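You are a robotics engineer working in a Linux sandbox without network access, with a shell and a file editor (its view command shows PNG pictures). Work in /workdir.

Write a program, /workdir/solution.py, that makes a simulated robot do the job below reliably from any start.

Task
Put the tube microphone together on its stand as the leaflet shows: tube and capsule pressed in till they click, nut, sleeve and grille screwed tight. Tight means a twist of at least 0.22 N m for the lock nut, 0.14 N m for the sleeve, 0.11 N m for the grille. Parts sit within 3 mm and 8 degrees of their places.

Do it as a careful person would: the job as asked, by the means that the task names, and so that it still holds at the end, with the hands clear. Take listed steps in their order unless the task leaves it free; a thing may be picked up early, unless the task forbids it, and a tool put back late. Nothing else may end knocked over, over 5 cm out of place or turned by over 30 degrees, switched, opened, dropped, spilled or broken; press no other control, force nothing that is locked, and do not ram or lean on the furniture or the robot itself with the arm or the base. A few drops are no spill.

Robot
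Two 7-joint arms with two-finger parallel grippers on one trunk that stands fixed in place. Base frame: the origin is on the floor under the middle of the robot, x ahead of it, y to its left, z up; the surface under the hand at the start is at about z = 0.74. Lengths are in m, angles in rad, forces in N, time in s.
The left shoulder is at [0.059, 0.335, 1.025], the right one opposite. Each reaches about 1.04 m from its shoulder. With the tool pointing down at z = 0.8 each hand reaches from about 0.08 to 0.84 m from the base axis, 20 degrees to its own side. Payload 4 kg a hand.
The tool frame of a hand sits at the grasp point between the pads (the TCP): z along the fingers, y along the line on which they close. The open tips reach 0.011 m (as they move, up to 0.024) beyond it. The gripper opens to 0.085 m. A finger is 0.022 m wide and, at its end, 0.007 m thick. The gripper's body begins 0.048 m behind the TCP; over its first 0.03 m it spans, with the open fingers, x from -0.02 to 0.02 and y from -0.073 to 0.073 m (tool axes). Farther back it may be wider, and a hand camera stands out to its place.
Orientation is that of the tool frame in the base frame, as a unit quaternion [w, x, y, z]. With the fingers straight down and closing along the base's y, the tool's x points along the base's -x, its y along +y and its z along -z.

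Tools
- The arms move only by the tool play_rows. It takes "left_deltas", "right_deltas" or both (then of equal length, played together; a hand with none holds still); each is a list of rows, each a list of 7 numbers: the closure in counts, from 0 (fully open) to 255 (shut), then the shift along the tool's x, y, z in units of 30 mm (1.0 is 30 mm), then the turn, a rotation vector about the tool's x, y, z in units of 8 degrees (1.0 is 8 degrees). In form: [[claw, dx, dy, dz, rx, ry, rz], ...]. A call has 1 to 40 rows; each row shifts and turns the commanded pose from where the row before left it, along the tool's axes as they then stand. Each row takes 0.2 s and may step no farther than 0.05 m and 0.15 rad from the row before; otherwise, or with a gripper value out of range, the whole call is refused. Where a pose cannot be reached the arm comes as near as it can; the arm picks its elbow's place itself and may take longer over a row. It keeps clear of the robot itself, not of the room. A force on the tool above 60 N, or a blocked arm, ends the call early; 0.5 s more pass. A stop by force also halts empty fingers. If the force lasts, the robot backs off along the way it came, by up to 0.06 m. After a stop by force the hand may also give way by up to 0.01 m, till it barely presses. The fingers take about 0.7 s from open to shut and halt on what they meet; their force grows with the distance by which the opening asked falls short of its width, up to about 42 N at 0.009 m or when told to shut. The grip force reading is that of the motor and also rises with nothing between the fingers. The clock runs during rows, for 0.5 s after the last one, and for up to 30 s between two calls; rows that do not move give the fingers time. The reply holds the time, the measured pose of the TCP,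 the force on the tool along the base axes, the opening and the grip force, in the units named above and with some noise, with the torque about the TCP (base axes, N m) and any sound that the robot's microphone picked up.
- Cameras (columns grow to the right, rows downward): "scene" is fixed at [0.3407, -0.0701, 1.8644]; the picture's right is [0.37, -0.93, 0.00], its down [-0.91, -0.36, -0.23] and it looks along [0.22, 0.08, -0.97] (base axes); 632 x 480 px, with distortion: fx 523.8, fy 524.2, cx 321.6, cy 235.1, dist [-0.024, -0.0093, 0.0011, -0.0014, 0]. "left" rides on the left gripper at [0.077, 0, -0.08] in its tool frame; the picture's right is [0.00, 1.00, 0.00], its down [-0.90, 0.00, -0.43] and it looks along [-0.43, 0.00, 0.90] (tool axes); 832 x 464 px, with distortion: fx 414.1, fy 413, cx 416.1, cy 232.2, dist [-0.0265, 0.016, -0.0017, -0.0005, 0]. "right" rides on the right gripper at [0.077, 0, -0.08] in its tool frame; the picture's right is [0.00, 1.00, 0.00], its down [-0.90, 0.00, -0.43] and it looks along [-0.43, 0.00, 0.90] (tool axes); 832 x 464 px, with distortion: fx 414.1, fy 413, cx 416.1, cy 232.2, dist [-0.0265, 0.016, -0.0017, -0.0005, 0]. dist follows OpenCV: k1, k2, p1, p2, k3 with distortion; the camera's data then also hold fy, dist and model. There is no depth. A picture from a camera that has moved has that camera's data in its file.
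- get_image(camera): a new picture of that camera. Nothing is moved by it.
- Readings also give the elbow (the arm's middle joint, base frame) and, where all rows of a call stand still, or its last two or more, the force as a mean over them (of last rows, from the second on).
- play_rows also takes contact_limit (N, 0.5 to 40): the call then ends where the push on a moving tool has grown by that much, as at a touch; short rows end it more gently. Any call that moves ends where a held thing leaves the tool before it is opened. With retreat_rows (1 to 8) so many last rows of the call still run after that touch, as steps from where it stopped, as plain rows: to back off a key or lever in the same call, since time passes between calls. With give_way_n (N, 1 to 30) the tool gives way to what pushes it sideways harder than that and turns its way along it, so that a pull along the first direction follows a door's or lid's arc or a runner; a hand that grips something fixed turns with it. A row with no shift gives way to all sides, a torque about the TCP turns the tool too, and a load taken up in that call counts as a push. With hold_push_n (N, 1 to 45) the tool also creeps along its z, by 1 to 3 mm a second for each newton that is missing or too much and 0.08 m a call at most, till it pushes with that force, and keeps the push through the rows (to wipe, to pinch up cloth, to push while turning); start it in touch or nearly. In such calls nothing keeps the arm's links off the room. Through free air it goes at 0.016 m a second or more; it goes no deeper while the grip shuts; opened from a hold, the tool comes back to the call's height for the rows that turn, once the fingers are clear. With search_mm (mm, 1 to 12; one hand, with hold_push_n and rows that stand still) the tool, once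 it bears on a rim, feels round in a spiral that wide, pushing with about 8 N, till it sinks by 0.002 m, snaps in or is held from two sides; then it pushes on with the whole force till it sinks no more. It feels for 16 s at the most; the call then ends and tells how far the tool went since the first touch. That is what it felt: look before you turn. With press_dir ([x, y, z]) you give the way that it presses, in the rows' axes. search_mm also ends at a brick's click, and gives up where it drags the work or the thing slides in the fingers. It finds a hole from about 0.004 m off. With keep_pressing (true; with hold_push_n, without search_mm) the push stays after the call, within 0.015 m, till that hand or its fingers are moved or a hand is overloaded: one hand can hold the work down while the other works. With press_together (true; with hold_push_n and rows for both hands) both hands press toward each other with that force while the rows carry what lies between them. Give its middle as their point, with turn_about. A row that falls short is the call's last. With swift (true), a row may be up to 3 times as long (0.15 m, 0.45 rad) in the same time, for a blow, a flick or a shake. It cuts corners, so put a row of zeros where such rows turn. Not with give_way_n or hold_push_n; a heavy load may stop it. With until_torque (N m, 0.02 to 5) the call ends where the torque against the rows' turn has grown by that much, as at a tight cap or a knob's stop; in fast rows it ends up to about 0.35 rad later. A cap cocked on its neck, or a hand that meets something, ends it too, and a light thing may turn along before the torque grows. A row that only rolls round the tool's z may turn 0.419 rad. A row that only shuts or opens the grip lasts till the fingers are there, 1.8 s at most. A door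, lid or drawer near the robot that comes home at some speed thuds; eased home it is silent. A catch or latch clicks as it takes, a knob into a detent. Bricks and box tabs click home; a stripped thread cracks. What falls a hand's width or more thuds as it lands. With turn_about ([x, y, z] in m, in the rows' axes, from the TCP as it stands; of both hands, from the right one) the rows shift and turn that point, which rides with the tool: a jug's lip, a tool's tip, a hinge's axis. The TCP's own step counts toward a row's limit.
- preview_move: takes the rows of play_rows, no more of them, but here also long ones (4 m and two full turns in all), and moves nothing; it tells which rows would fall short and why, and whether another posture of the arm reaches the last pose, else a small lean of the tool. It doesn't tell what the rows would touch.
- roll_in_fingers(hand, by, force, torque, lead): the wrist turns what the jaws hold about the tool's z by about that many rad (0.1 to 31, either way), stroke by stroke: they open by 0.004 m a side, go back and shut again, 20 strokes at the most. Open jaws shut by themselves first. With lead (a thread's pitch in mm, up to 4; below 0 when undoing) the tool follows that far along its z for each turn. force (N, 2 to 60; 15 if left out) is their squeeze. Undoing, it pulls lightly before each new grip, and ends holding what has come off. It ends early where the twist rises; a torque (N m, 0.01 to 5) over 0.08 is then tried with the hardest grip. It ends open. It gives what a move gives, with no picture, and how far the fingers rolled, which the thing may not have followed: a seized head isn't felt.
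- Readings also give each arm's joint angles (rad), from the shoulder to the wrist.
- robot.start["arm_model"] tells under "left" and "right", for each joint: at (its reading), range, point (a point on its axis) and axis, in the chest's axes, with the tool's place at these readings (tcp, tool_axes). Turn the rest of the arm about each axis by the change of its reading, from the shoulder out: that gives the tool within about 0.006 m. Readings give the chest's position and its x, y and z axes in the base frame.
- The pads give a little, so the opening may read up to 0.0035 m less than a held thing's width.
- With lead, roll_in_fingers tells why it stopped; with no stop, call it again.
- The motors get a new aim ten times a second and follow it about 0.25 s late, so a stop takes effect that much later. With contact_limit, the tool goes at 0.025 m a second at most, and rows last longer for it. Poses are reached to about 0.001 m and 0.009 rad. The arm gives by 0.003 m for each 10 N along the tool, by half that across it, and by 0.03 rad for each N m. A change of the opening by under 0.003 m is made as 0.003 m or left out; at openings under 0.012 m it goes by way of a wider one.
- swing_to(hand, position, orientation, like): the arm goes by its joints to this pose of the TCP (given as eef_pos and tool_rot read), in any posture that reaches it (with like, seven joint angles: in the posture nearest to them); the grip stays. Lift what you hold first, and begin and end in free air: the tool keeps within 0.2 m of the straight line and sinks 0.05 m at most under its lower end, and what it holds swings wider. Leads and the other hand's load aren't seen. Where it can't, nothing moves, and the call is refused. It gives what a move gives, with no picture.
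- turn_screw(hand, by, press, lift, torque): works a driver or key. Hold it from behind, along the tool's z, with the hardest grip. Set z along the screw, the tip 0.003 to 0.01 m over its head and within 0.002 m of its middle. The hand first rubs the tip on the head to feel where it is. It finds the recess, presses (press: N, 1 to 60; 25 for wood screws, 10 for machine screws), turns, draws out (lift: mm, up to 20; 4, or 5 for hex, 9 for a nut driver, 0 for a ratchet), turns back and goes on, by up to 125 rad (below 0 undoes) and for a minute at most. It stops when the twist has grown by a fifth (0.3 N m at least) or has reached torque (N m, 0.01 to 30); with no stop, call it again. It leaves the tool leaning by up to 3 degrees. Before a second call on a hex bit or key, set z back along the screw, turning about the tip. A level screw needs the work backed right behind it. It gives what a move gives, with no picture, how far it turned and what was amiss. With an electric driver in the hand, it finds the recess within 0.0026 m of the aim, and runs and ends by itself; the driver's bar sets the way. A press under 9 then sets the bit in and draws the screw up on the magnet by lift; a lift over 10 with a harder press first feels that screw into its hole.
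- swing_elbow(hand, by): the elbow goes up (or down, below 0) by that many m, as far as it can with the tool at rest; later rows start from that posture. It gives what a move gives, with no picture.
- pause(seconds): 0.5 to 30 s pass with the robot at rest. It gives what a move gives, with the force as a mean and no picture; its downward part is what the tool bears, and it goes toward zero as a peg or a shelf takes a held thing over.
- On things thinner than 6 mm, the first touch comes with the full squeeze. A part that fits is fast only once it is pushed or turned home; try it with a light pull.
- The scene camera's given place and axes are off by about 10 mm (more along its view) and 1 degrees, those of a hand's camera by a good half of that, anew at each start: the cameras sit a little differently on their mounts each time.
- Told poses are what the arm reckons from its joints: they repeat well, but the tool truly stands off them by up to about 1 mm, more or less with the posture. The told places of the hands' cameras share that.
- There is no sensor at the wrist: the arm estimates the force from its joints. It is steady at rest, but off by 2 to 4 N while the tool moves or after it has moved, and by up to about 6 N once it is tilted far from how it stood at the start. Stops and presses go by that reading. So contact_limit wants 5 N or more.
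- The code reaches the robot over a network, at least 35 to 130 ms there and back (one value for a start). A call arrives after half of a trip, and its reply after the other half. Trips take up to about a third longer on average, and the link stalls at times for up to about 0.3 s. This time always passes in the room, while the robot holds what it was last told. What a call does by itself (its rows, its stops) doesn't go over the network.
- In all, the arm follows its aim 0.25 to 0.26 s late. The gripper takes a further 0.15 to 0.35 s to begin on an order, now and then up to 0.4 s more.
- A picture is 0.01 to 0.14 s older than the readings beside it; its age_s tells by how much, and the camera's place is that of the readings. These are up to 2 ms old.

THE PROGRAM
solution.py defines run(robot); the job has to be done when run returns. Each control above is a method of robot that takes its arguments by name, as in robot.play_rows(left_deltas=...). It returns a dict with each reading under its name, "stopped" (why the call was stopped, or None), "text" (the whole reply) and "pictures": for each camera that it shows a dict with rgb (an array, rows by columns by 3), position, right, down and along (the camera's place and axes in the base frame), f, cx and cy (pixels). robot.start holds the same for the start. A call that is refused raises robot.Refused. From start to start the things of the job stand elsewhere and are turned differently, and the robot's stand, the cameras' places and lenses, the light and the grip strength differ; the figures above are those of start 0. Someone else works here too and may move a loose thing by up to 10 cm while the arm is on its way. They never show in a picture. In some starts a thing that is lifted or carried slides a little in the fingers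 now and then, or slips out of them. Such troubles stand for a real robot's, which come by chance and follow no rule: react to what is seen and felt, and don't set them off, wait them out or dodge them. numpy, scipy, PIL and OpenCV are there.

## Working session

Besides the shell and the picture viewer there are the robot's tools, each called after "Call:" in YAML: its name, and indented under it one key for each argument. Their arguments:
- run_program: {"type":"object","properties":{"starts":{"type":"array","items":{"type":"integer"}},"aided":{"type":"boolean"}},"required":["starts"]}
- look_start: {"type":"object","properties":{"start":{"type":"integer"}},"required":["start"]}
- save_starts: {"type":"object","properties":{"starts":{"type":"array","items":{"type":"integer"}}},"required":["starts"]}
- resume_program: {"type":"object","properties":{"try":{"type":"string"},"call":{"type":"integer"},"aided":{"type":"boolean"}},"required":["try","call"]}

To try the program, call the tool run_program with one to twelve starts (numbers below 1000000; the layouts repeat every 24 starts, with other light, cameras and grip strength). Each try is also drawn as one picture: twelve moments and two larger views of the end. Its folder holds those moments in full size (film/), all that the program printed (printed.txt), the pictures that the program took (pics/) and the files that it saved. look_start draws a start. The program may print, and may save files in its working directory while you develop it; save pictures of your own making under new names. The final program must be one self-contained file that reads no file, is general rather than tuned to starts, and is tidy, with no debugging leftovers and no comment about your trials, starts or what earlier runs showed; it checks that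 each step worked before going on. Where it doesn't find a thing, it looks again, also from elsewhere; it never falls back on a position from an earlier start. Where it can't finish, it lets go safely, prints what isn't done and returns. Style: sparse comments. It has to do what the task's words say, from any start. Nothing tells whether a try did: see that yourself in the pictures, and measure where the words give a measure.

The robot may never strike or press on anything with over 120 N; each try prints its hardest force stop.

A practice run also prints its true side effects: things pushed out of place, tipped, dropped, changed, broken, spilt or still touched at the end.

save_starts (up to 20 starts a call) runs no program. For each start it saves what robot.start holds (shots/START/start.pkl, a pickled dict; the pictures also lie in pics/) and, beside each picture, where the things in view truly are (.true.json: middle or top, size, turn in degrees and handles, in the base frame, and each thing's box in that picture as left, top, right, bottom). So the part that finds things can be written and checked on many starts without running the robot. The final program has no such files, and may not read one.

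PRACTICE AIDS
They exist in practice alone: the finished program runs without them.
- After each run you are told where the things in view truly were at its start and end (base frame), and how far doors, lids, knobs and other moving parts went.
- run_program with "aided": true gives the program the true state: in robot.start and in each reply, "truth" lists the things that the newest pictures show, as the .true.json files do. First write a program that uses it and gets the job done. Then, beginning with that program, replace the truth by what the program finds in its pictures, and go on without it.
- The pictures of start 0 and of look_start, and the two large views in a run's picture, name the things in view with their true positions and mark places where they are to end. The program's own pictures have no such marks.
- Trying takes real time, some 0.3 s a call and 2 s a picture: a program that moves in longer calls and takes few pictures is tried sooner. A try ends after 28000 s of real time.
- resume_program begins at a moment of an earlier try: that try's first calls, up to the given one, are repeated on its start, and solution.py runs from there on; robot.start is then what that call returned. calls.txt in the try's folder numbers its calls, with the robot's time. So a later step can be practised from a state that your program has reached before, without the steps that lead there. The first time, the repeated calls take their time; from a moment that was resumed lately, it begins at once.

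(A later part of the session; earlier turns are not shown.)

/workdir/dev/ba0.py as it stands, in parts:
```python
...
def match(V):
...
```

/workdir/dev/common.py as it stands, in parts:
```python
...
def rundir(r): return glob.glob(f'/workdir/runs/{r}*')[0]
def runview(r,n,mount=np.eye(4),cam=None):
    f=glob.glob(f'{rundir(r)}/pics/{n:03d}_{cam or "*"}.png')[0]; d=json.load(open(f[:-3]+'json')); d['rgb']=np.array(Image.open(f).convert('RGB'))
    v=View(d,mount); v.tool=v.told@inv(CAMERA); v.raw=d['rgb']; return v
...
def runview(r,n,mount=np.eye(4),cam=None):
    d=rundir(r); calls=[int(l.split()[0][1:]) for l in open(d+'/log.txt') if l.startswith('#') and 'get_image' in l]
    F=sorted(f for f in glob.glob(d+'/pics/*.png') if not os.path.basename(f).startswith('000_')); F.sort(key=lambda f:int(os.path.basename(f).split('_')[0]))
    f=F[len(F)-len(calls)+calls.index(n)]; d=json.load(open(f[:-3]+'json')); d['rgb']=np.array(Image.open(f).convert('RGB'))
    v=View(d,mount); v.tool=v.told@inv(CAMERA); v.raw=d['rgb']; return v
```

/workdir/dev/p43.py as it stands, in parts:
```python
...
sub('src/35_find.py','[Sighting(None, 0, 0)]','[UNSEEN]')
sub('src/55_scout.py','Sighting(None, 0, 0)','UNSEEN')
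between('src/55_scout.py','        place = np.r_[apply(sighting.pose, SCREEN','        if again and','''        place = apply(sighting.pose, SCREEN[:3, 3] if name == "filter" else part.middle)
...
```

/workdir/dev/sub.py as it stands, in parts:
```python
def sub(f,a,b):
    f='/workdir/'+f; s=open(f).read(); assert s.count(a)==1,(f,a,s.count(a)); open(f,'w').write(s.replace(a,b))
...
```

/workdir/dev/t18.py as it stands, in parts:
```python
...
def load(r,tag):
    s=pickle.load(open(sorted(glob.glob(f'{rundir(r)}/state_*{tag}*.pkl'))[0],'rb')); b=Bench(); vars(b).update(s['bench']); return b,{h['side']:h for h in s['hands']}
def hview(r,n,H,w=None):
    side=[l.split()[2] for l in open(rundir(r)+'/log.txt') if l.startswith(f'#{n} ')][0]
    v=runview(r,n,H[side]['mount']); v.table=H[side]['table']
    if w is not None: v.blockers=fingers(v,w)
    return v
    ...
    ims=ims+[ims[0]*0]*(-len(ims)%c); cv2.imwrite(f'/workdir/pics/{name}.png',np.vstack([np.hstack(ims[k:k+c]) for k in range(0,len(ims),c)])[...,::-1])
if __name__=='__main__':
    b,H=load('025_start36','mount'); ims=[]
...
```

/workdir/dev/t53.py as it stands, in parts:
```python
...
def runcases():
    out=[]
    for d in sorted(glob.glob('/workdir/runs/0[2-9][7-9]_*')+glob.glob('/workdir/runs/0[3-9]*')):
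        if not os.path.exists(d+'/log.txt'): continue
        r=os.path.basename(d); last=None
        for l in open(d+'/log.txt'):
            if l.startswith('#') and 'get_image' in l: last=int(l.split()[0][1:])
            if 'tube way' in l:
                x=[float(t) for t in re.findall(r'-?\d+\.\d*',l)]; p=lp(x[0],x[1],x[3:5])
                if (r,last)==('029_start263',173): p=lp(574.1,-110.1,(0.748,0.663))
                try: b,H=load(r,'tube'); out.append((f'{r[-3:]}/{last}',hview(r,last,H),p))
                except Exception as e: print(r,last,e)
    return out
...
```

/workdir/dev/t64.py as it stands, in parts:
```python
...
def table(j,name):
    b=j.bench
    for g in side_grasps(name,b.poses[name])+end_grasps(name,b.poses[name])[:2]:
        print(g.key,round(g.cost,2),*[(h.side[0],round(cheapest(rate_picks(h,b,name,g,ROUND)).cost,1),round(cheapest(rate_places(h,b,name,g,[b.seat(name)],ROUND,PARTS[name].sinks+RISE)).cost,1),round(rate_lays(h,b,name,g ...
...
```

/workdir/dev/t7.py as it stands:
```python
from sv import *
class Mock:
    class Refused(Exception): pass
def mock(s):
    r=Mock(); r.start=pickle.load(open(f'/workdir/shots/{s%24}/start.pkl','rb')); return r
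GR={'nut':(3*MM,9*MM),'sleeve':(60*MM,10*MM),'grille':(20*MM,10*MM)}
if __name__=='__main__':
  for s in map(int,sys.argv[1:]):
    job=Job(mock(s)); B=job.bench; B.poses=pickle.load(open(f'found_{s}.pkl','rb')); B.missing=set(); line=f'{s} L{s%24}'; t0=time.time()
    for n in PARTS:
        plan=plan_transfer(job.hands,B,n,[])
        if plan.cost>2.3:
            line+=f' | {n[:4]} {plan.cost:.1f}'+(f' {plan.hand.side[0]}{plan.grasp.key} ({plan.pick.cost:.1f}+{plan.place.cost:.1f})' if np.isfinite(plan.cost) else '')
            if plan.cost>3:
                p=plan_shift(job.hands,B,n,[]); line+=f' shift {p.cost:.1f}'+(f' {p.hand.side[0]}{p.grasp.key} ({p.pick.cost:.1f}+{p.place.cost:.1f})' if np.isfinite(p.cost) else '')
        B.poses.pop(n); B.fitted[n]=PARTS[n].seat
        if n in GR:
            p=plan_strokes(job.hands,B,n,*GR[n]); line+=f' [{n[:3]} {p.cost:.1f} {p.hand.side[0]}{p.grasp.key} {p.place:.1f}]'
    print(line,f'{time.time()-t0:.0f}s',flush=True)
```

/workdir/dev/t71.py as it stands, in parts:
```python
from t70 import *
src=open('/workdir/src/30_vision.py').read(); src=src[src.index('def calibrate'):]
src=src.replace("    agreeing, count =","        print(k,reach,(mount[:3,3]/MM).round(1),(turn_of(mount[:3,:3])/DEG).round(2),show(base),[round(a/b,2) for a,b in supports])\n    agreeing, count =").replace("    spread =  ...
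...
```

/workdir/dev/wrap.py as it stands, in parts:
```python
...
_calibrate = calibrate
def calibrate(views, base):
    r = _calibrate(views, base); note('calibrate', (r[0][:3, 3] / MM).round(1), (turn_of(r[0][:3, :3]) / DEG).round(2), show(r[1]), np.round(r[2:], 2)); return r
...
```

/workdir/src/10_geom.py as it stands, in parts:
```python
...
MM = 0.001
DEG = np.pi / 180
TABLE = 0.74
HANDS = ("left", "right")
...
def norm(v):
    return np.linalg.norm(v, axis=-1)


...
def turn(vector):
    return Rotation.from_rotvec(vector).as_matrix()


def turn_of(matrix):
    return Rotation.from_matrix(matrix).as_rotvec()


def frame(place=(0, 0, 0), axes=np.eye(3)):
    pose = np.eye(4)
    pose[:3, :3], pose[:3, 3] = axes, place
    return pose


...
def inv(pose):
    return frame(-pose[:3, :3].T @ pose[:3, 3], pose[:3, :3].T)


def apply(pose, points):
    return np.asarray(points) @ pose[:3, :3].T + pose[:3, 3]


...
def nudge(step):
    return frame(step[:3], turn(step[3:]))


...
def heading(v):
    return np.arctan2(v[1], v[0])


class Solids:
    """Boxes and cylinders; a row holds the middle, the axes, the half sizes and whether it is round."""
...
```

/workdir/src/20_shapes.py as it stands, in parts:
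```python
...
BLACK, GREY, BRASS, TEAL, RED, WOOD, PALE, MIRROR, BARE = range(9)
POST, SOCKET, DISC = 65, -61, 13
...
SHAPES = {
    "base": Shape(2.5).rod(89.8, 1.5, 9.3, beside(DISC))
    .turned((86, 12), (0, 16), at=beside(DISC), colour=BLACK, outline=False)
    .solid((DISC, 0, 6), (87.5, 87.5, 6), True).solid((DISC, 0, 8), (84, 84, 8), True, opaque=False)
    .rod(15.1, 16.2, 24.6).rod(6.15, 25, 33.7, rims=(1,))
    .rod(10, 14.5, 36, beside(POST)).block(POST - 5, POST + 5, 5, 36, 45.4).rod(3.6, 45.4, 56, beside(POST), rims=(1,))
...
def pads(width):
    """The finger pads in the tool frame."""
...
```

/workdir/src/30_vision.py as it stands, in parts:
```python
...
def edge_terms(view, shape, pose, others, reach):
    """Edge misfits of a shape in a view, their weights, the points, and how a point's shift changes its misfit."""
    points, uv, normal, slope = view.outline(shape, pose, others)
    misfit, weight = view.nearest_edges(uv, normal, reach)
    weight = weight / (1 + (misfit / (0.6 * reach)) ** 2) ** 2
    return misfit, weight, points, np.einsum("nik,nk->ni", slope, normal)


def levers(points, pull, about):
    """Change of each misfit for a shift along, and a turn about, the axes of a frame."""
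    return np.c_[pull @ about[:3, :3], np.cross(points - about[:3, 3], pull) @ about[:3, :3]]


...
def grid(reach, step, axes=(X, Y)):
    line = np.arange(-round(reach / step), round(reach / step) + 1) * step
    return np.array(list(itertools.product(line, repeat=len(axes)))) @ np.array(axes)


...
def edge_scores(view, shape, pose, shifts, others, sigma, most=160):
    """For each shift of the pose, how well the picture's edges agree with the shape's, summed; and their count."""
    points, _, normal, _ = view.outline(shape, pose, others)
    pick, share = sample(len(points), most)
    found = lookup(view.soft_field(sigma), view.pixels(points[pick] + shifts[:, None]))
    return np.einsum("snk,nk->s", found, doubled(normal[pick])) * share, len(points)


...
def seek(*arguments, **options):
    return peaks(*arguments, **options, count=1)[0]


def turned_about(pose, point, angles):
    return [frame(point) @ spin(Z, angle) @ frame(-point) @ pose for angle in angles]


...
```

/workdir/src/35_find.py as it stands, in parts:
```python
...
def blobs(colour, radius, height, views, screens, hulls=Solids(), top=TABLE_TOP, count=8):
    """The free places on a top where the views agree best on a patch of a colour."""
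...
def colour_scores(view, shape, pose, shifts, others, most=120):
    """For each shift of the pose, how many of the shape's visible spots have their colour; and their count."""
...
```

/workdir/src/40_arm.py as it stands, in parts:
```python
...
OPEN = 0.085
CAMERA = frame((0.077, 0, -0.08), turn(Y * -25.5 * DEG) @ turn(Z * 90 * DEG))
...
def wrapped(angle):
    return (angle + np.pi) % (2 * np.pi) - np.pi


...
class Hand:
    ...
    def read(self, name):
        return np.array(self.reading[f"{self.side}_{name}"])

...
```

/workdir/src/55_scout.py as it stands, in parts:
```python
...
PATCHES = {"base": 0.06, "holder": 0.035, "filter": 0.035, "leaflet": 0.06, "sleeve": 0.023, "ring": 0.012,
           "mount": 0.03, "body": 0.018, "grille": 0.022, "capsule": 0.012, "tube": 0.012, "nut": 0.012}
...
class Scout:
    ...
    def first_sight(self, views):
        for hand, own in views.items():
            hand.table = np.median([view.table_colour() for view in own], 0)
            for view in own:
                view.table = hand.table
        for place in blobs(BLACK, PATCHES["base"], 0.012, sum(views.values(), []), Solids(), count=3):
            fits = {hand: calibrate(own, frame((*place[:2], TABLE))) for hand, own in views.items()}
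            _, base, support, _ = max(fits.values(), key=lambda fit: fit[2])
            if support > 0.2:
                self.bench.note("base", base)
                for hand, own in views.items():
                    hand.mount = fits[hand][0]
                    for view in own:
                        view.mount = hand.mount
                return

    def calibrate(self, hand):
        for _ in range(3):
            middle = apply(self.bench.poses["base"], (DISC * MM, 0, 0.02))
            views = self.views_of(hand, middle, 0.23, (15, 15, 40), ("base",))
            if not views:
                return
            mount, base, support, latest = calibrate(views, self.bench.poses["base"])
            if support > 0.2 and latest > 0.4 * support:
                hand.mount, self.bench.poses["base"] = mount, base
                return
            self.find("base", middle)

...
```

View /workdir/pics/a.png

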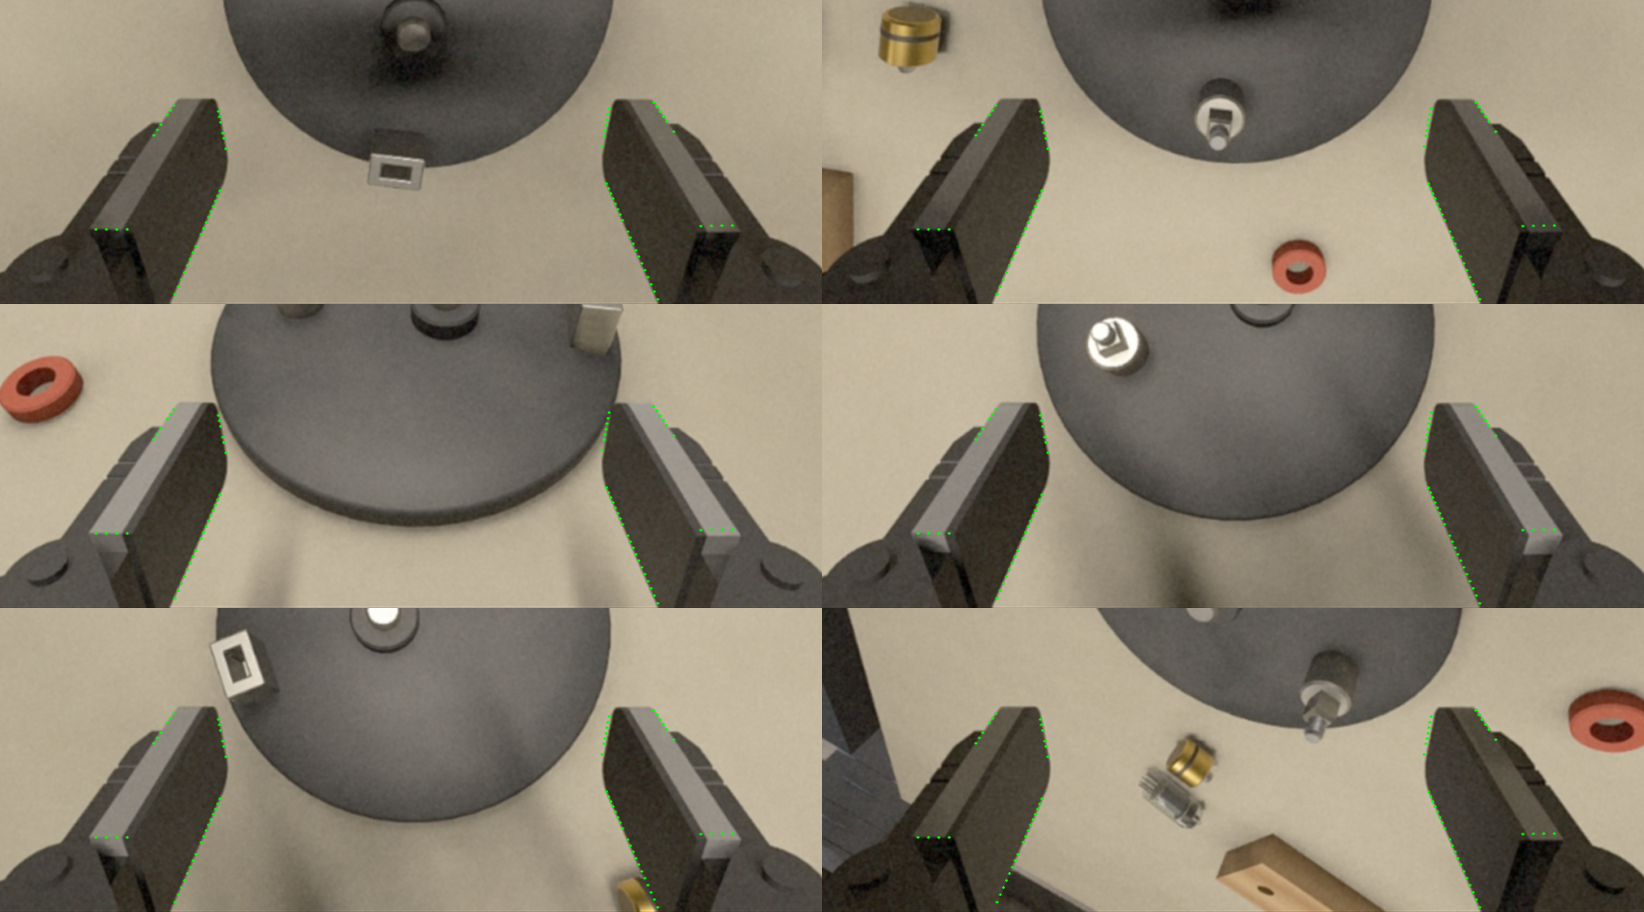

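```bash
cd /workdir/dev; python3 - <<'E'
import pickle
t=pickle.load(open('sv_truth.pkl','rb')); print(type(t), list(t)[:3] if isinstance(t,dict) else t[:1]); k=list(t)[0]; print(t[k] if isinstance(t,dict) else '')
E
cat t11.py | head -60; ls /workdir/runs | tr '\n' ' '; du -sh /workdir/runs; df -h /workdir | tail -1
```

```text
<class 'dict'> [100, 101, 102]
({'left': array([[ 9.99857253e-01,  8.55303671e-03,  1.45711444e-02,
         8.06210817e-03],
       [-8.67198993e-03,  9.99929428e-01,  8.12008504e-03,
        -3.68975110e-05],
       [-1.45006647e-02, -8.24528674e-03,  9.99860863e-01,
         9.85086711e-04],
       [ 0.00000000e+00,  0.00000000e+00,  0.00000000e+00,
         1.00000000e+00]]), 'right': array([[ 9.99971905e-01,  7.44648138e-03,  8.60104323e-04,
         3.20771712e-03],
       [-7.44012689e-03,  9.99946624e-01, -7.16896629e-03,
         3.61289070e-03],
       [-9.13441987e-04,  7.16236559e-03,  9.99973933e-01,
        -5.23804165e-03],
       [ 0.00000000e+00,  0.00000000e+00,  0.00000000e+00,
         1.00000000e+00]])}, {'base': array([[ 0.06975647,  0.99756405,  0.        ,  0.54009317],
       [-0.99756405,  0.06975647,  0.        ,  0.03896833],
       [ 0.        ,  0.        ,  1.        ,  0.74      ],
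       [ 0.        ,  0.        ,  0.        ,  1.        ]]), 'ring': array([[ 0.9998477 , -0.01745241,  0.        ,  0.618     ],
       [ 0.01745241,  0.9998477 ,  0.        ,  0.513     ],
       [ 0.        ,  0.        ,  1.        ,  0.74      ],
       [ 0.        ,  0.        ,  0.        ,  1.        ]]), 'mount': array([[-0.93969262, -0.34202014,  0.        ,  0.60403508],
       [ 0.34202014, -0.93969262,  0.        ,  0.35852768],
       [ 0.        ,  0.        ,  1.        ,  0.74      ],
       [ 0.        ,  0.        ,  0.        ,  1.        ]]), 'body': array([[-0.88294759,  0.46947156,  0.        ,  0.796     ],
       [-0.46947156, -0.88294759,  0.        ,  0.426     ],
       [ 0.        ,  0.        ,  1.        ,  0.74      ],
       [ 0.        ,  0.        ,  0.        ,  1.        ]]), 'filter': array([[ 0.99862953, -0.05233596,  0.        ,  0.717     ],
       [ 0.05233596,  0.99862953,  0.        , -0.184     ],
       [ 0.        ,  0.        ,  1.        ,  0.744     ],
       [ 0.        ,  0.        ,  0.        ,  1.        ]]), 'nut': array([[ 0.89879405,  0.43837115,  0.        ,  0.598     ],
       [-0.43837115,  0.89879405,  0.        ,  0.26      ],
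       [ 0.        ,  0.        ,  1.        ,  0.74      ],
       [ 0.        ,  0.        ,  0.        ,  1.        ]]), 'tube': array([[-1.99572369e-16,  4.38371147e-01, -8.98794046e-01,
         6.31615630e-01],
       [-9.73379481e-17, -8.98794046e-01, -4.38371147e-01,
        -1.05506422e-01],
       [-1.00000000e+00,  0.00000000e+00,  2.22044605e-16,
         7.50000000e-01],
       [ 0.00000000e+00,  0.00000000e+00,  0.00000000e+00,
         1.00000000e+00]]), 'sleeve': array([[ 9.38401050e-17,  9.06307787e-01,  4.22618262e-01,
         7.16827415e-01],
       [-2.01240755e-16,  4.22618262e-01, -9.06307787e-01,
         1.84971235e-01],
       [-1.00000000e+00,  0.00000000e+00,  2.22044605e-16,
         7.63000000e-01],
       [ 0.00000000e+00,  0.00000000e+00,  0.00000000e+00,
         1.00000000e+00]]), 'capsule': array([[-1.36704309e-16,  7.88010754e-01, -6.15661475e-01,
         6.06927091e-01],
       [-1.74973536e-16, -6.15661475e-01, -7.88010754e-01,
        -2.55573844e-01],
       [-1.00000000e+00,  0.00000000e+00,  2.22044605e-16,
         7.52000000e-01],
       [ 0.00000000e+00,  0.00000000e+00,  0.00000000e+00,
         1.00000000e+00]]), 'grille': array([[ 1.70096036e-16,  6.42787610e-01,  7.66044443e-01,
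         6.99784711e-01],
       [-1.42727521e-16,  7.66044443e-01, -6.42787610e-01,
        -3.63591593e-02],
       [-1.00000000e+00,  0.00000000e+00,  2.22044605e-16,
         7.63000000e-01],
       [ 0.00000000e+00,  0.00000000e+00,  0.00000000e+00,
         1.00000000e+00]]), 'holder': array([[ 0.99862953, -0.05233596,  0.        ,  0.71790407],
       [ 0.05233596,  0.99862953,  0.        , -0.18333648],
       [ 0.        ,  0.        ,  1.        ,  0.74      ],
       [ 0.        ,  0.        ,  0.        ,  1.        ]]), 'leaflet': array([[ 0.99939083, -0.0348995 ,  0.        ,  0.80555879],
       [ 0.0348995 ,  0.99939083,  0.        ,  0.1626322 ],
       [ 0.        ,  0.        ,  1.        ,  0.74      ],
       [ 0.        ,  0.        ,  0.        ,  1.        ]])})
from t7 import *
R=pickle.load(open('sv_truth.pkl','rb'))
for s in map(int,sys.argv[1:]):
    V,T=load_survey(s); V=V[:6]; mounts,poses=R[s]; job=Job(mock(s)); B=job.bench; t0=time.time()
    views={h:[v for v in V if v.cam==h.side] for h in job.hands}
    job.first_sight(views); line=f'{s} {time.time()-t0:.0f}s base {apart(B.poses["base"],poses["base"])[0]/MM:.1f} '+' '.join(f'{apart(h.mount,mounts[h.side])[0]/MM:.1f}' for h in job.hands)
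    log={}; h0=job.hunt
    job.hunt=lambda n,v,u: log.setdefault(n,h0(n,v,u))
    job.review(V,False)
    for n,g in log.items():
        if g.pose is None: line+=f' | {n} NONE'; continue
        p=g.pose; m=extent(SHAPES[n])[0]
        d=norm(apply(p,m)-apply(poses[n],m))/MM if n in poses else 0; ax=2 if n in('sleeve','grille','capsule','tube','ring','nut','body') else 0; a=np.degrees(np.arccos(np.clip(p[:3,ax]@poses[n][:3,ax],-1,1))) if n in poses else 0
        if d>4 or a>6 or g.support<0.2 or g.colour<0.7: line+=f' | {n[:4]} {g.support:.2f} {g.colour:.2f}'+(f' **{d:.0f}mm {a:.0f}d' if d>4 or a>6 else '')
    print(line,B.missing,f'{time.time()-t0:.0f}s',flush=True)
002_start1 004_start0 005_start18 006_start0 007_start18 008_start18 009_start18 010_start18 011_start18 012_start18 013_start18 014_start18 015_start18 016_start18 017_start18 018_start18 019_start100 019_start101 019_start102 019_start103 019_start104 019_start105 019_start106 019_start107 019_start108 019_start109 019_start110 019_start111 020_start112 020_start113 020_start114 020_start115 020_start116 020_start117 020_start118 020_start119 020_start120 020_start121 020_start122 020_start123 021_start0 021_start18 022_start0 022_start18 023_start0 024_start0 025_start30 025_start31 025_start36 027_start245 027_start254 027_start256 027_start260 028_start256 029_start242 029_start247 029_start252 029_start263 029_start278 029_start284 030_start300 030_start301 030_start302 030_start303 030_start304 030_start305 030_start306 030_start307 030_start308 030_start309 030_start310 030_start311 031_start241 031_start243 031_start244 031_start248 031_start249 031_start266 032_start250 032_start251 032_start253 032_start255 032_start257 032_start272 033_start259 033_start261 033_start262 033_start264 033_start265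 033_start267 034_start251 034_start257 034_start259 034_start261 034_start262 034_start264 035_start262 036_start264 037_start336 037_start347 037_start353 037_start355 037_start357 037_start358 3.2G	/workdir/runs
/dev/vda        252G  4.8G   77G   6% /
```

```bash
cd /workdir/dev; cat > t72.py <<'E'
from t18 import *
import re
R=pickle.load(open('sv_truth.pkl','rb'))
def cases():
    for d in sorted(glob.glob('/workdir/runs/03[1-7]*')+glob.glob('/workdir/runs/029*')):
        r=d.split('/')[-1]
        if not os.path.exists(d+'/log.txt') or not glob.glob(d+'/state_*ring*'): continue
        L=[]; imgs=[]
        for l in open(d+'/log.txt'):
            if '== ring' in l: break
            m=re.match(r'#(\d+) get_image (\w+)',l)
            if m: imgs.append((int(m[1]),m[2]))
            if l.startswith('  calibrate'): L.append((list(imgs),l))
        if len(L)<4 or len(L[0][0])!=6: continue
        truth=R[100+(int(r.split('start')[1])-100)%24][1]['base']
        for side in HANDS:
            survey=[n for n,s in L[0][0] if s==side]
            for im,l in L[2:]:
                if len(im)>6 and all(s==side for _,s in im[-3:]):
                    nums=[float(a) for a in re.findall(r'-?\d+\.\d*',l)]
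                    if nums[-1]>0.05: yield r,side,survey,[n for n,_ in im[-3:]],truth,nums
def views(r,side,ns,H):
    V=[]
    for n in ns:
        v=runview(r,n); v.table=H[side]['table']; v.blockers=fingers(v,OPEN); V.append(v)
    return V
def find_fingers(views):
    fingers=pads(OPEN)
    shifts = grid(28 * MM, 2 * MM, (Z,))[:, None] + grid(16 * MM, MM)
    scores = np.zeros(shifts.shape[:2])
    for view, (k, layer) in itertools.product(bared(views), enumerate(shifts)):
        trial = view, fingers, view.tool, -layer @ view.pose[:3, :3].T, Solids()
        scores[k] += edge_scores(*trial, 3)[0] * colour_scores(*trial)[0]
    return views[0].mount @ frame(shifts.reshape(-1, 3)[scores.argmax()])
def bared(views):
    out=[copy.copy(v) for v in views]
    for v in out: v.blockers=Solids()
    return out
def fit(views,base,mount,play,prot=0,wf=1,reaches=(8,6,4,3,2,2,1.5,1.5,1.5)):
    shape,fingers=SHAPES['base'],pads(OPEN); views=[copy.copy(v) for v in views]; bare=bared(views); n=len(views)
    spread=np.r_[0.02,0.02,0.001,2e-4,2e-4,0.2,0.008,0.008,0.008,0.012,0.012,0.012,np.tile([play]*3+[prot]*3,n)+1e-9]
    errs=np.zeros((n,6))
    for reach in reaches:
        normal=np.eye(len(spread))
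        right=np.r_[0,0,TABLE-base[2,3],np.cross(base[:3,2],Z)[:2],0,-mount[:3,3],-turn_of(mount[:3,:3]),-errs.ravel()]/spread
        sup=[];fs=[]
        for k in range(n):
            views[k].mount=mount@nudge(errs[k]); bare[k].mount=mount
            for view,thing,pose in ((bare[k],fingers,bare[k].tool),(views[k],shape,base)):
                misfit,weight,points,pull=edge_terms(view,thing,pose,Solids(),reach)
                lever=np.zeros((len(misfit),len(spread))); lever[:,6:12]=-levers(points,pull,view.pose)
                if thing is shape:
                    sup.append(weight.sum()/(len(weight)+3)); lever[:,:6]=levers(points,pull,frame(base[:3,3])); lever[:,12+6*k:18+6*k]=lever[:,6:12]
                else: fs.append(weight.mean()); weight=weight*wf/n
                lever*=spread
                normal,right=normal+(lever.T*weight)@lever,right+(lever.T*weight)@misfit
        step=np.linalg.solve(normal,right)*spread
        base,mount=frame(base[:3,3]+step[:3],turn(step[3:6])@base[:3,:3]),mount@nudge(step[6:12]); errs+=step[12:].reshape(n,6)
    return mount,base,np.array(sup),np.mean(fs),errs
def vec(m): return np.r_[m[:3,3]/MM,turn_of(m[:3,:3])/DEG]
if __name__=='__main__':
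    out=[]
    for r,side,sv,cl,truth,nums in cases():
        b,H=load(r,'ring'); S=views(r,side,sv,H); C=views(r,side,cl,H)
        first=[l for l in open(rundir(r)+'/log.txt') if l.startswith('  calibrate')]
        first=[[float(a) for a in re.findall(r'-?\d+\.\d*',l)] for l in first]; first=[f for f in first if f[-2]>0.2][HANDS.index(side)]
        m0=nudge(np.r_[np.array(first[:3])*MM,np.array(first[3:6])*DEG])
        b0=frame(np.array(nums[6:9])*MM,turn(Z*first[-3]*DEG)); moved=norm(b0[:2,3]-truth[:2,3])>0.01
        if moved: b0=frame(np.array(nums[6:9])*MM,turn(Z*nums[-3]*DEG))
        res={}
        for key in [(0,0,1),(1e-4,0,1),(2e-4,3e-4,1),(4e-4,6e-4,1),(2e-4,3e-4,3)]:
            m,bb,sup,fs,errs=fit(C,b0,m0,*key); res[key]=(vec(m),bb,sup,fs)
            if not moved: m,bb,sup,fs,errs=fit(S+C,b0,m0,*key); res[key+('all',)]=(vec(m),bb,sup,fs)
        out.append((r,side,moved,truth,vec(m0),nums,res)); print(r,side,moved,flush=True)
    pickle.dump(out,open('cal.pkl','wb'))
E
time python3 t72.py | wc -l; cat > t73.py <<'E'
from t72 import *
out=pickle.load(open('cal.pkl','rb')); ok=[o for o in out if not o[2]]
ref=(2e-4,3e-4,1,'all')
def st(a): a=np.array(a); return f'rms {np.sqrt((a**2).mean(0)).round(2)} max {abs(a).max(0).round(2)}'
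print(len(ok)); print('old ',st([np.array(o[5][:6])-o[6][ref][0] for o in ok])); print('   head',st([wrapped(o[5][-3]*DEG-heading(o[3][:3,0]))/DEG for o in ok]))
print('surv',st([o[4]-o[6][ref][0] for o in ok]))
for key in ok[0][6]:
    print(key,st([o[6][key][0]-o[6][ref][0] for o in ok]))
    print('   head',st([wrapped(heading(o[6][key][1][:3,0])-heading(o[3][:3,0]))/DEG for o in ok]),'pos',st([(o[6][key][1][:3,3]-o[3][:3,3])/MM for o in ok]),'sup',np.mean([o[6][key][2][-3:] for o in ok],0).round(2),np.min([o[6][key][2][-3:] for o in ok],0).round(2),'fing',np.mean([o[6][key][3] for o in ok]).round(3),np.min([o[6][key][3] for o in ok]).round(3))
E
python3 t73.py
```

```text
72
66
old  rms [0.81 0.49 0.34 0.1  0.17 0.38] max [4.51 2.88 1.19 0.58 0.93 1.63]
   head rms 0.53 max 2.9
surv rms [0.18 0.27 0.36 0.13 0.1  0.06] max [0.58 0.94 1.33 0.37 0.24 0.19]
(0, 0, 1) rms [0.58 0.25 0.34 0.06 0.13 0.31] max [2.46 0.91 0.89 0.25 0.47 1.6 ]
   head rms 0.42 max 1.49 pos rms [0.86 0.75 0.63] max [2.7  1.57 1.7 ] sup [0.66 0.66 0.42] [0.45 0.5  0.11] fing 0.634 0.419
(0, 0, 1, 'all') rms [0.28 0.32 0.32 0.06 0.04 0.03] max [1.04 1.15 1.04 0.2  0.15 0.1 ]
   head rms 0.24 max 0.53 pos rms [0.86 0.71 0.64] max [2.75 1.52 1.67] sup [0.65 0.65 0.41] [0.49 0.46 0.1 ] fing 0.471 0.005
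(0.0001, 0, 1) rms [0.36 0.19 0.23 0.05 0.09 0.21] max [1.38 0.67 0.71 0.17 0.27 0.99]
   head rms 0.31 max 0.96 pos rms [0.86 0.73 0.64] max [2.66 1.55 1.69] sup [0.68 0.68 0.46] [0.56 0.55 0.26] fing 0.665 0.447
(0.0001, 0, 1, 'all') rms [0.19 0.19 0.23 0.03 0.03 0.02] max [1.24 0.83 1.04 0.13 0.16 0.09]
   head rms 0.24 max 0.53 pos rms [0.86 0.7  0.64] max [2.72 1.51 1.53] sup [0.67 0.67 0.46] [0.56 0.47 0.26] fing 0.585 0.007
(0.0002, 0.0003, 1) rms [0.22 0.11 0.11 0.04 0.07 0.12] max [0.74 0.42 0.55 0.14 0.19 0.5 ]
   head rms 0.26 max 0.69 pos rms [0.85 0.7  0.67] max [2.64 1.53 1.92] sup [0.69 0.68 0.48] [0.59 0.55 0.38] fing 0.703 0.546
(0.0002, 0.0003, 1, 'all') rms [0. 0. 0. 0. 0. 0.] max [0. 0. 0. 0. 0. 0.]
   head rms 0.23 max 0.52 pos rms [0.85 0.69 0.67] max [2.65 1.52 1.79] sup [0.68 0.68 0.48] [0.59 0.55 0.36] fing 0.665 0.401
(0.0004, 0.0006, 1) rms [0.18 0.14 0.21 0.04 0.06 0.1 ] max [0.54 0.5  0.91 0.11 0.13 0.45]
   head rms 0.25 max 0.74 pos rms [0.85 0.69 0.67] max [2.59 1.5  1.95] sup [0.69 0.69 0.49] [0.59 0.55 0.38] fing 0.725 0.593
(0.0004, 0.0006, 1, 'all') rms [0.06 0.09 0.16 0.02 0.02 0.02] max [0.32 0.44 0.87 0.06 0.06 0.08]
   head rms 0.23 max 0.51 pos rms [0.84 0.68 0.7 ] max [2.6  1.48 1.91] sup [0.69 0.68 0.48] [0.6  0.55 0.38] fing 0.693 0.531
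(0.0002, 0.0003, 3) rms [0.21 0.15 0.21 0.04 0.06 0.12] max [0.62 0.49 0.9  0.14 0.17 0.48]
   head rms 0.27 max 0.95 pos rms [0.85 0.69 0.71] max [2.67 1.52 2.06] sup [0.68 0.68 0.48] [0.59 0.55 0.37] fing 0.73 0.609
(0.0002, 0.0003, 3, 'all') rms [0.04 0.09 0.16 0.01 0.01 0.02] max [0.25 0.46 0.86 0.08 0.04 0.06]
   head rms 0.23 max 0.51 pos rms [0.85 0.68 0.73] max [2.62 1.52 1.97] sup [0.68 0.68 0.48] [0.59 0.55 0.37] fing 0.696 0.498
real	2m44.431s
user	4m23.775s
sys	0m0.875s
```

```bash
cd /workdir/dev; cat > t74.py <<'E'
from t72 import *
out=pickle.load(open('cal.pkl','rb')); REF={(o[0],o[1]):o[6][(4e-4,6e-4,1)][0] for o in out}
def cands(views,count=4):
    fingers=pads(OPEN); bare=bared(views)
    shifts = (grid(28 * MM, 2 * MM, (Z,))[:, None] + grid(16 * MM, MM))
    scores = np.zeros(shifts.shape[:2])
    for view, (k, layer) in itertools.product(bare, enumerate(shifts)):
        trial = view, fingers, view.tool, -layer @ view.pose[:3, :3].T, Solids()
        scores[k] += edge_scores(*trial, 3)[0] * colour_scores(*trial)[0]
    shifts,scores=shifts.reshape(-1,3),scores.ravel(); res=[]
    for _ in range(count):
        k=scores.argmax(); res.append((shifts[k],scores[k])); scores[norm(shifts-shifts[k])<5*MM]=-1
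    return res
def fing(views,mount):
    fingers=pads(OPEN); bare=bared(views); spread=np.r_[0.008,0.008,0.008,0.012,0.012,0.012]
    for reach in (8,5,3,2,1.5):
        normal=np.eye(6); right=np.r_[-mount[:3,3],-turn_of(mount[:3,:3])]/spread; s=[]
        for v in bare:
            v.mount=mount; misfit,weight,points,pull=edge_terms(v,fingers,v.tool,Solids(),reach); s.append(weight.mean())
            lever=-levers(points,pull,v.pose)*spread; weight=weight/len(bare); normal=normal+(lever.T*weight)@lever; right=right+(lever.T*weight)@misfit
        mount=mount@nudge(np.linalg.solve(normal,right)*spread)
    return mount,np.mean(s)
seen=set()
for r,side,sv,cl,truth,nums in cases():
    b,H=load(r,'ring')
    for ns in (sv,cl):
        if (r,ns[0]) in seen: continue
        seen.add((r,ns[0]))
        V=views(r,side,ns,H); ref=REF[r,side]; rm=nudge(np.r_[ref[:3]*MM,ref[3:]*DEG]); tcp=inv(CAMERA)[:3,3]
        c=cands(V); line=''
        errs=[]
        for sh,sc in c:
            m,s=fing(V,frame(sh)); e=norm(apply(inv(m),tcp)-apply(inv(rm),tcp))/MM; errs.append((e,s,sc)); line+=f' | {e:.1f}mm s{s:.2f} c{sc/c[0][1]:.2f}'
        best=max(errs,key=lambda e:e[1])
        print('BAD ' if errs[0][0]>1 else 'ok  ','BEST-BAD' if best[0]>1 else '',r,side,ns,line,flush=True)
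E
time python3 t74.py > t74.out; wc -l t74.out; grep BAD t74.out; head -8 t74.out
```

```text
142 t74.out
BAD  BEST-BAD 029_start252 right [19, 22, 24]  | 6.6mm s0.41 c1.00 | 4.8mm s0.33 c0.92 | 10.0mm s0.33 c0.89 | 6.0mm s0.38 c0.88
BAD   029_start278 left [27, 29, 33]  | 6.3mm s0.41 c1.00 | 0.1mm s0.87 c0.99 | 7.4mm s0.49 c0.94 | 6.4mm s0.40 c0.86
BAD   029_start284 left [28, 30, 33]  | 7.3mm s0.30 c1.00 | 5.5mm s0.40 c0.99 | 0.2mm s0.71 c0.94 | 6.9mm s0.34 c0.83
BAD  BEST-BAD 031_start241 right [19, 23, 26]  | 7.2mm s0.32 c1.00 | 16.1mm s0.29 c0.89 | 12.2mm s0.27 c0.87 | 4.5mm s0.39 c0.86
BAD  BEST-BAD 031_start243 left [29, 31, 35]  | 6.0mm s0.43 c1.00 | 6.3mm s0.48 c0.76 | 29.3mm s0.28 c0.74 | 11.7mm s0.32 c0.71
BAD   031_start243 right [19, 23, 25]  | 6.9mm s0.31 c1.00 | 7.3mm s0.25 c1.00 | 6.9mm s0.36 c0.99 | 0.1mm s0.73 c0.87
BAD  BEST-BAD 032_start251 right [19, 22, 24]  | 6.5mm s0.39 c1.00 | 7.5mm s0.25 c0.84 | 8.2mm s0.33 c0.84 | 11.7mm s0.26 c0.81
BAD   032_start255 left [42, 44, 47]  | 5.8mm s0.40 c1.00 | 0.1mm s0.75 c0.99 | 6.7mm s0.30 c0.92 | 5.3mm s0.46 c0.88
BAD  BEST-BAD 032_start272 left [28, 30, 33]  | 10.3mm s0.30 c1.00 | 7.8mm s0.39 c0.97 | 12.0mm s0.27 c0.86 | 2.1mm s0.56 c0.76
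BAD   033_start259 right [19, 22, 24]  | 6.2mm s0.36 c1.00 | 7.5mm s0.31 c0.95 | 0.2mm s0.66 c0.83 | 15.1mm s0.28 c0.77
BAD  BEST-BAD 033_start265 left [30, 32, 35]  | 3.6mm s0.30 c1.00 | 6.0mm s0.38 c0.86 | 7.8mm s0.31 c0.79 | 12.4mm s0.33 c0.75
BAD  BEST-BAD 033_start265 right [13, 15, 17]  | 1.4mm s0.54 c1.00 | 7.9mm s0.28 c0.66 | 1.5mm s0.51 c0.65 | 7.9mm s0.35 c0.60
BAD  BEST-BAD 033_start265 right [19, 23, 26]  | 7.9mm s0.31 c1.00 | 4.8mm s0.39 c0.90 | 11.3mm s0.33 c0.90 | 21.3mm s0.31 c0.85
BAD  BEST-BAD 033_start267 right [19, 23, 25]  | 9.7mm s0.35 c1.00 | 6.9mm s0.39 c0.95 | 4.2mm s0.34 c0.89 | 14.1mm s0.35 c0.83
BAD   034_start251 right [20, 23, 25]  | 11.7mm s0.26 c1.00 | 6.6mm s0.40 c0.99 | 0.2mm s0.64 c0.94 | 8.2mm s0.33 c0.94
BAD   034_start259 right [19, 22, 24]  | 6.1mm s0.36 c1.00 | 7.5mm s0.31 c0.97 | 0.2mm s0.66 c0.83 | 16.6mm s0.29 c0.77
BAD   034_start262 left [28, 30, 32]  | 6.1mm s0.38 c1.00 | 7.1mm s0.45 c0.91 | 0.1mm s0.69 c0.86 | 10.9mm s0.31 c0.79
BAD   037_start336 left [27, 29, 33]  | 6.9mm s0.39 c1.00 | 0.0mm s0.79 c0.97 | 7.3mm s0.35 c0.96 | 7.7mm s0.31 c0.88
BAD  BEST-BAD 037_start355 left [29, 31, 34]  | 5.2mm s0.40 c1.00 | 6.1mm s0.50 c0.85 | 6.3mm s0.32 c0.81 | 27.7mm s0.39 c0.73
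BAD  BEST-BAD 037_start355 right [19, 22, 24]  | 5.6mm s0.38 c1.00 | 8.5mm s0.33 c0.91 | 7.0mm s0.35 c0.88 | 6.2mm s0.31 c0.86
BAD  BEST-BAD 037_start357 left [48, 52, 56]  | 6.3mm s0.36 c1.00 | 8.7mm s0.30 c0.86 | 12.7mm s0.29 c0.82 | 7.2mm s0.25 c0.81
BAD   037_start358 left [43, 45, 47]  | 6.0mm s0.39 c1.00 | 0.1mm s0.72 c0.90 | 7.5mm s0.32 c0.84 | 6.7mm s0.34 c0.75
ok    029_start242 left [3, 7, 9]  | 0.1mm s0.78 c1.00 | 6.7mm s0.45 c0.66 | 11.8mm s0.40 c0.49 | 5.5mm s0.36 c0.49
ok    029_start242 left [58, 60, 63]  | 0.1mm s0.82 c1.00 | 10.2mm s0.47 c0.95 | 9.3mm s0.32 c0.90 | 7.1mm s0.32 c0.88
ok    029_start242 right [14, 16, 18]  | 0.1mm s0.72 c1.00 | 0.1mm s0.71 c0.64 | 4.4mm s0.47 c0.53 | 5.8mm s0.39 c0.51
ok    029_start242 right [50, 52, 54]  | 0.1mm s0.85 c1.00 | 5.2mm s0.53 c0.69 | 6.1mm s0.44 c0.53 | 7.2mm s0.52 c0.52
ok    029_start247 left [3, 5, 9]  | 0.1mm s0.72 c1.00 | 6.1mm s0.36 c0.68 | 6.8mm s0.35 c0.61 | 6.1mm s0.47 c0.54
ok    029_start247 left [27, 29, 31]  | 0.1mm s0.71 c1.00 | 6.7mm s0.34 c0.72 | 6.0mm s0.37 c0.63 | 7.5mm s0.31 c0.56
ok    029_start247 right [13, 15, 17]  | 0.1mm s0.57 c1.00 | 0.1mm s0.57 c0.66 | 7.1mm s0.29 c0.66 | 0.1mm s0.57 c0.58
ok    029_start247 right [19, 21, 23]  | 0.1mm s0.66 c1.00 | 7.3mm s0.35 c0.93 | 7.4mm s0.30 c0.91 | 6.4mm s0.49 c0.91
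real	1m42.578s
user	1m42.157s
sys	0m0.505s
```

```bash
cd /workdir/dev; cat sub.py; grep -n "calibrate" wrap.py chaos.py; python3 - <<'E'
f='/workdir/src/30_vision.py'; s=open(f).read()
i=s.index('def calibrate(views, base):')
s=s[:i]+'''def unblocked(view):
    view = copy.copy(view)
    view.blockers = Solids()
    return view


def find_fingers(views):
    """Roughly how a hand's camera sits, from where its views have the open fingers against the table."""
    fingers, shifts = pads(OPEN), grid(28 * MM, 2 * MM, (Z,))[:, None] + grid(16 * MM, MM)
    scores = np.zeros(shifts.shape[:2])
    for view, (k, layer) in itertools.product(map(unblocked, views), enumerate(shifts)):
        trial = view, fingers, view.tool, -layer @ view.pose[:3, :3].T, Solids()
        scores[k] += edge_scores(*trial, 3)[0] * colour_scores(*trial)[0]
    return views[0].mount @ frame(shifts.reshape(-1, 3)[scores.argmax()])


def calibrate(views, base, mount):
    """How a hand's camera truly sits, from its views of the open fingers and of the stand base.

    Each view may be a little off by itself, as the arm's told poses are.
    Also gives the base's pose, and how well it fits in all the views and in the last.
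    """
    shape, fingers, errors = SHAPES["base"], pads(OPEN), np.zeros((len(views), 6))
    views, bare = [copy.copy(view) for view in views], [unblocked(view) for view in views]
    for view in views:
        view.mount = mount
    base = seek(shape, [base], views, grid(0.036, 0.002), sigma=4)[0]
    turns = turned_about(base, apply(base, X * DISC * MM), np.arange(120) * 3 * DEG)
    base = seek(shape, turns, views, grid(0.002, 0.002), sigma=3, most=600)[0]
    spread = np.r_[0.02, 0.02, 0.001, 2e-4, 2e-4, 0.2, np.repeat([0.008, 0.012] + [4e-4, 6e-4] * len(views), 3)]
    for reach in (8, 8, 6, 4, 3, 2, 2, 1.5, 1.5, 1.5):
        level = np.r_[0, 0, TABLE - base[2, 3], np.cross(base[:3, 2], Z)[:2], 0]
        right = np.r_[level, -mount[:3, 3], -turn_of(mount[:3, :3]), -errors.ravel()] / spread
        normal, supports = np.eye(len(spread)), []
        for k, (view, open_view) in enumerate(zip(views, bare)):
            view.mount, open_view.mount = mount @ nudge(errors[k]), mount
            for seen, thing, pose in ((open_view, fingers, view.tool), (view, shape, base)):
                misfit, weight, points, pull = edge_terms(seen, thing, pose, Solids(), reach)
                lever = np.zeros((len(misfit), 2 + len(views), 6))
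                lever[:, 1] = -levers(points, pull, seen.pose)
                if thing is shape:
                    lever[:, 0], lever[:, 2 + k] = levers(points, pull, frame(base[:3, 3])), lever[:, 1]
                    supports.append((weight.sum(), len(weight) + 3))
                else:
                    weight = weight / len(views)
                lever = lever.reshape(-1, len(spread)) * spread
                normal, right = normal + (lever.T * weight) @ lever, right + (lever.T * weight) @ misfit
        step = (np.linalg.solve(normal, right) * spread).reshape(-1, 6)
        base = frame(base[:3, 3] + step[0, :3], turn(step[0, 3:]) @ base[:3, :3])
        mount, errors = mount @ nudge(step[1]), errors + step[2:]
    agreeing, count = np.transpose(supports)
    return mount, base, agreeing.sum() / count.sum(), agreeing[-1] / count[-1]
'''
open(f,'w').write(s)
from sub import *
sub('src/55_scout.py','''        for place in blobs(BLACK, PATCHES["base"], 0.012, sum(views.values(), []), Solids(), count=3):
            fits = {hand: calibrate(own, frame((*place[:2], TABLE))) for hand, own in views.items()}''','''        mounts = {hand: find_fingers(own) for hand, own in views.items()}
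        for place in blobs(BLACK, PATCHES["base"], 0.012, sum(views.values(), []), Solids(), count=3):
            fits = {hand: calibrate(own, frame((*place[:2], TABLE)), mounts[hand]) for hand, own in views.items()}''')
sub('src/55_scout.py','calibrate(views, self.bench.poses["base"])','calibrate(views, self.bench.poses["base"], hand.mount)')
E
cat > t75.py <<'E'
from t72 import *
out=pickle.load(open('cal.pkl','rb')); REF={(o[0],o[1]):o[6].get((4e-4,6e-4,1,'all'),o[6][(4e-4,6e-4,1)])[0] for o in out}
E1=[];E2=[]
for r,side,sv,cl,truth,nums in cases():
    b,H=load(r,'ring'); S=views(r,side,sv,H); C=views(r,side,cl,H)
    g=frame((*(apply(truth,X*DISC*MM)[:2]+np.random.normal(0,0.006,2)),TABLE))
    m,bb,s,l=calibrate(S,g,find_fingers(S)); e1=vec(m)-REF[r,side]
    m2,b2,s2,l2=calibrate(C,frame((*np.array(nums[6:8])*MM,TABLE)),m); e2=vec(m2)-REF[r,side]
    E1.append(e1);E2.append(e2)
    if abs(e1[:3]).max()>1.3 or abs(e2[:3]).max()>0.7 or s<0.5 or s2<0.5 or l2<0.35: print(r,side,e1.round(2),round(s,2),round(l,2),'|',e2.round(2),round(s2,2),round(l2,2),flush=True)
for E in (E1,E2): print(np.sqrt(np.mean(np.square(E),0)).round(2),np.abs(E).max(0).round(2))
E
time python3 t75.py
```

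```text
def sub(f,a,b):
    f='/workdir/'+f; s=open(f).read(); assert s.count(a)==1,(f,a,s.count(a)); open(f,'w').write(s.replace(a,b))
def between(f,a,b,new):
    f='/workdir/'+f; s=open(f).read(); assert s.count(a)==1,(f,a,s.count(a)); i=s.index(a); j=s.index(b,i+1) if b else len(s); open(f,'w').write(s[:i]+new+s[j:])
wrap.py:56:_calibrate = calibrate
wrap.py:57:def calibrate(views, base):
wrap.py:58:    r = _calibrate(views, base); note('calibrate', (r[0][:3, 3] / MM).round(1), (turn_of(r[0][:3, :3]) / DEG).round(2), show(r[1]), np.round(r[2:], 2)); return r
029_start247 right [ 0.18 -0.16  0.09 -0.09 -0.06  0.05] 0.43 0.46 | [-0.13  0.17 -0.04  0.07  0.04 -0.05] 0.53 0.4
031_start241 right [ 0.21 -0.12  0.02 -0.08 -0.08  0.06] 0.4 0.39 | [ 0.07 -0.    0.03 -0.02 -0.    0.06] 0.56 0.4
031_start243 right [ 0.3   0.01 -0.05 -0.   -0.12  0.07] 0.43 0.38 | [-0.29 -0.01  0.03 -0.    0.11 -0.07] 0.57 0.41
032_start255 right [ 0.5   0.05 -0.04  0.02 -0.22  0.05] 0.43 0.31 | [-0.04 -0.01  0.04 -0.    0.01 -0.03] 0.57 0.46
032_start272 right [-0.42 -0.01  0.04  0.07  0.16 -0.16] 0.48 0.0 | [-0.01  0.01  0.06  0.02 -0.03 -0.06] 0.56 0.39
033_start265 right [ 0.36 -0.11  0.03 -0.06 -0.14  0.06] 0.42 0.42 | [-0.11  0.04  0.01  0.02  0.05  0.01] 0.59 0.4
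033_start267 right [ 0.12  0.04 -0.01  0.03 -0.07 -0.01] 0.49 0.46 | [-0.09  0.01  0.    0.01  0.02 -0.07] 0.62 0.49
034_start262 left [ 0.07  0.01 -0.06  0.02 -0.02  0.04] 0.5 0.61 | [-0.18  0.03  0.03  0.02  0.08 -0.01] 0.6 0.47
037_start347 left [-0.01  0.09 -0.13 -0.06  0.08  0.06] 0.48 0.67 | [-0.61  0.07  0.08 -0.01  0.12 -0.37] 0.59 0.47
037_start347 left [-0.03  0.04 -0.05 -0.06  0.07  0.04] 0.48 0.67 | [-0.31 -0.02  0.1  -0.01 -0.   -0.31] 0.56 0.4
[0.2  0.12 0.11 0.07 0.08 0.05] [0.5  0.38 0.59 0.18 0.22 0.16]
[0.15 0.07 0.08 0.03 0.06 0.08] [0.61 0.32 0.49 0.09 0.18 0.37]
real	3m52.874s
user	3m51.729s
sys	0m0.640s
```

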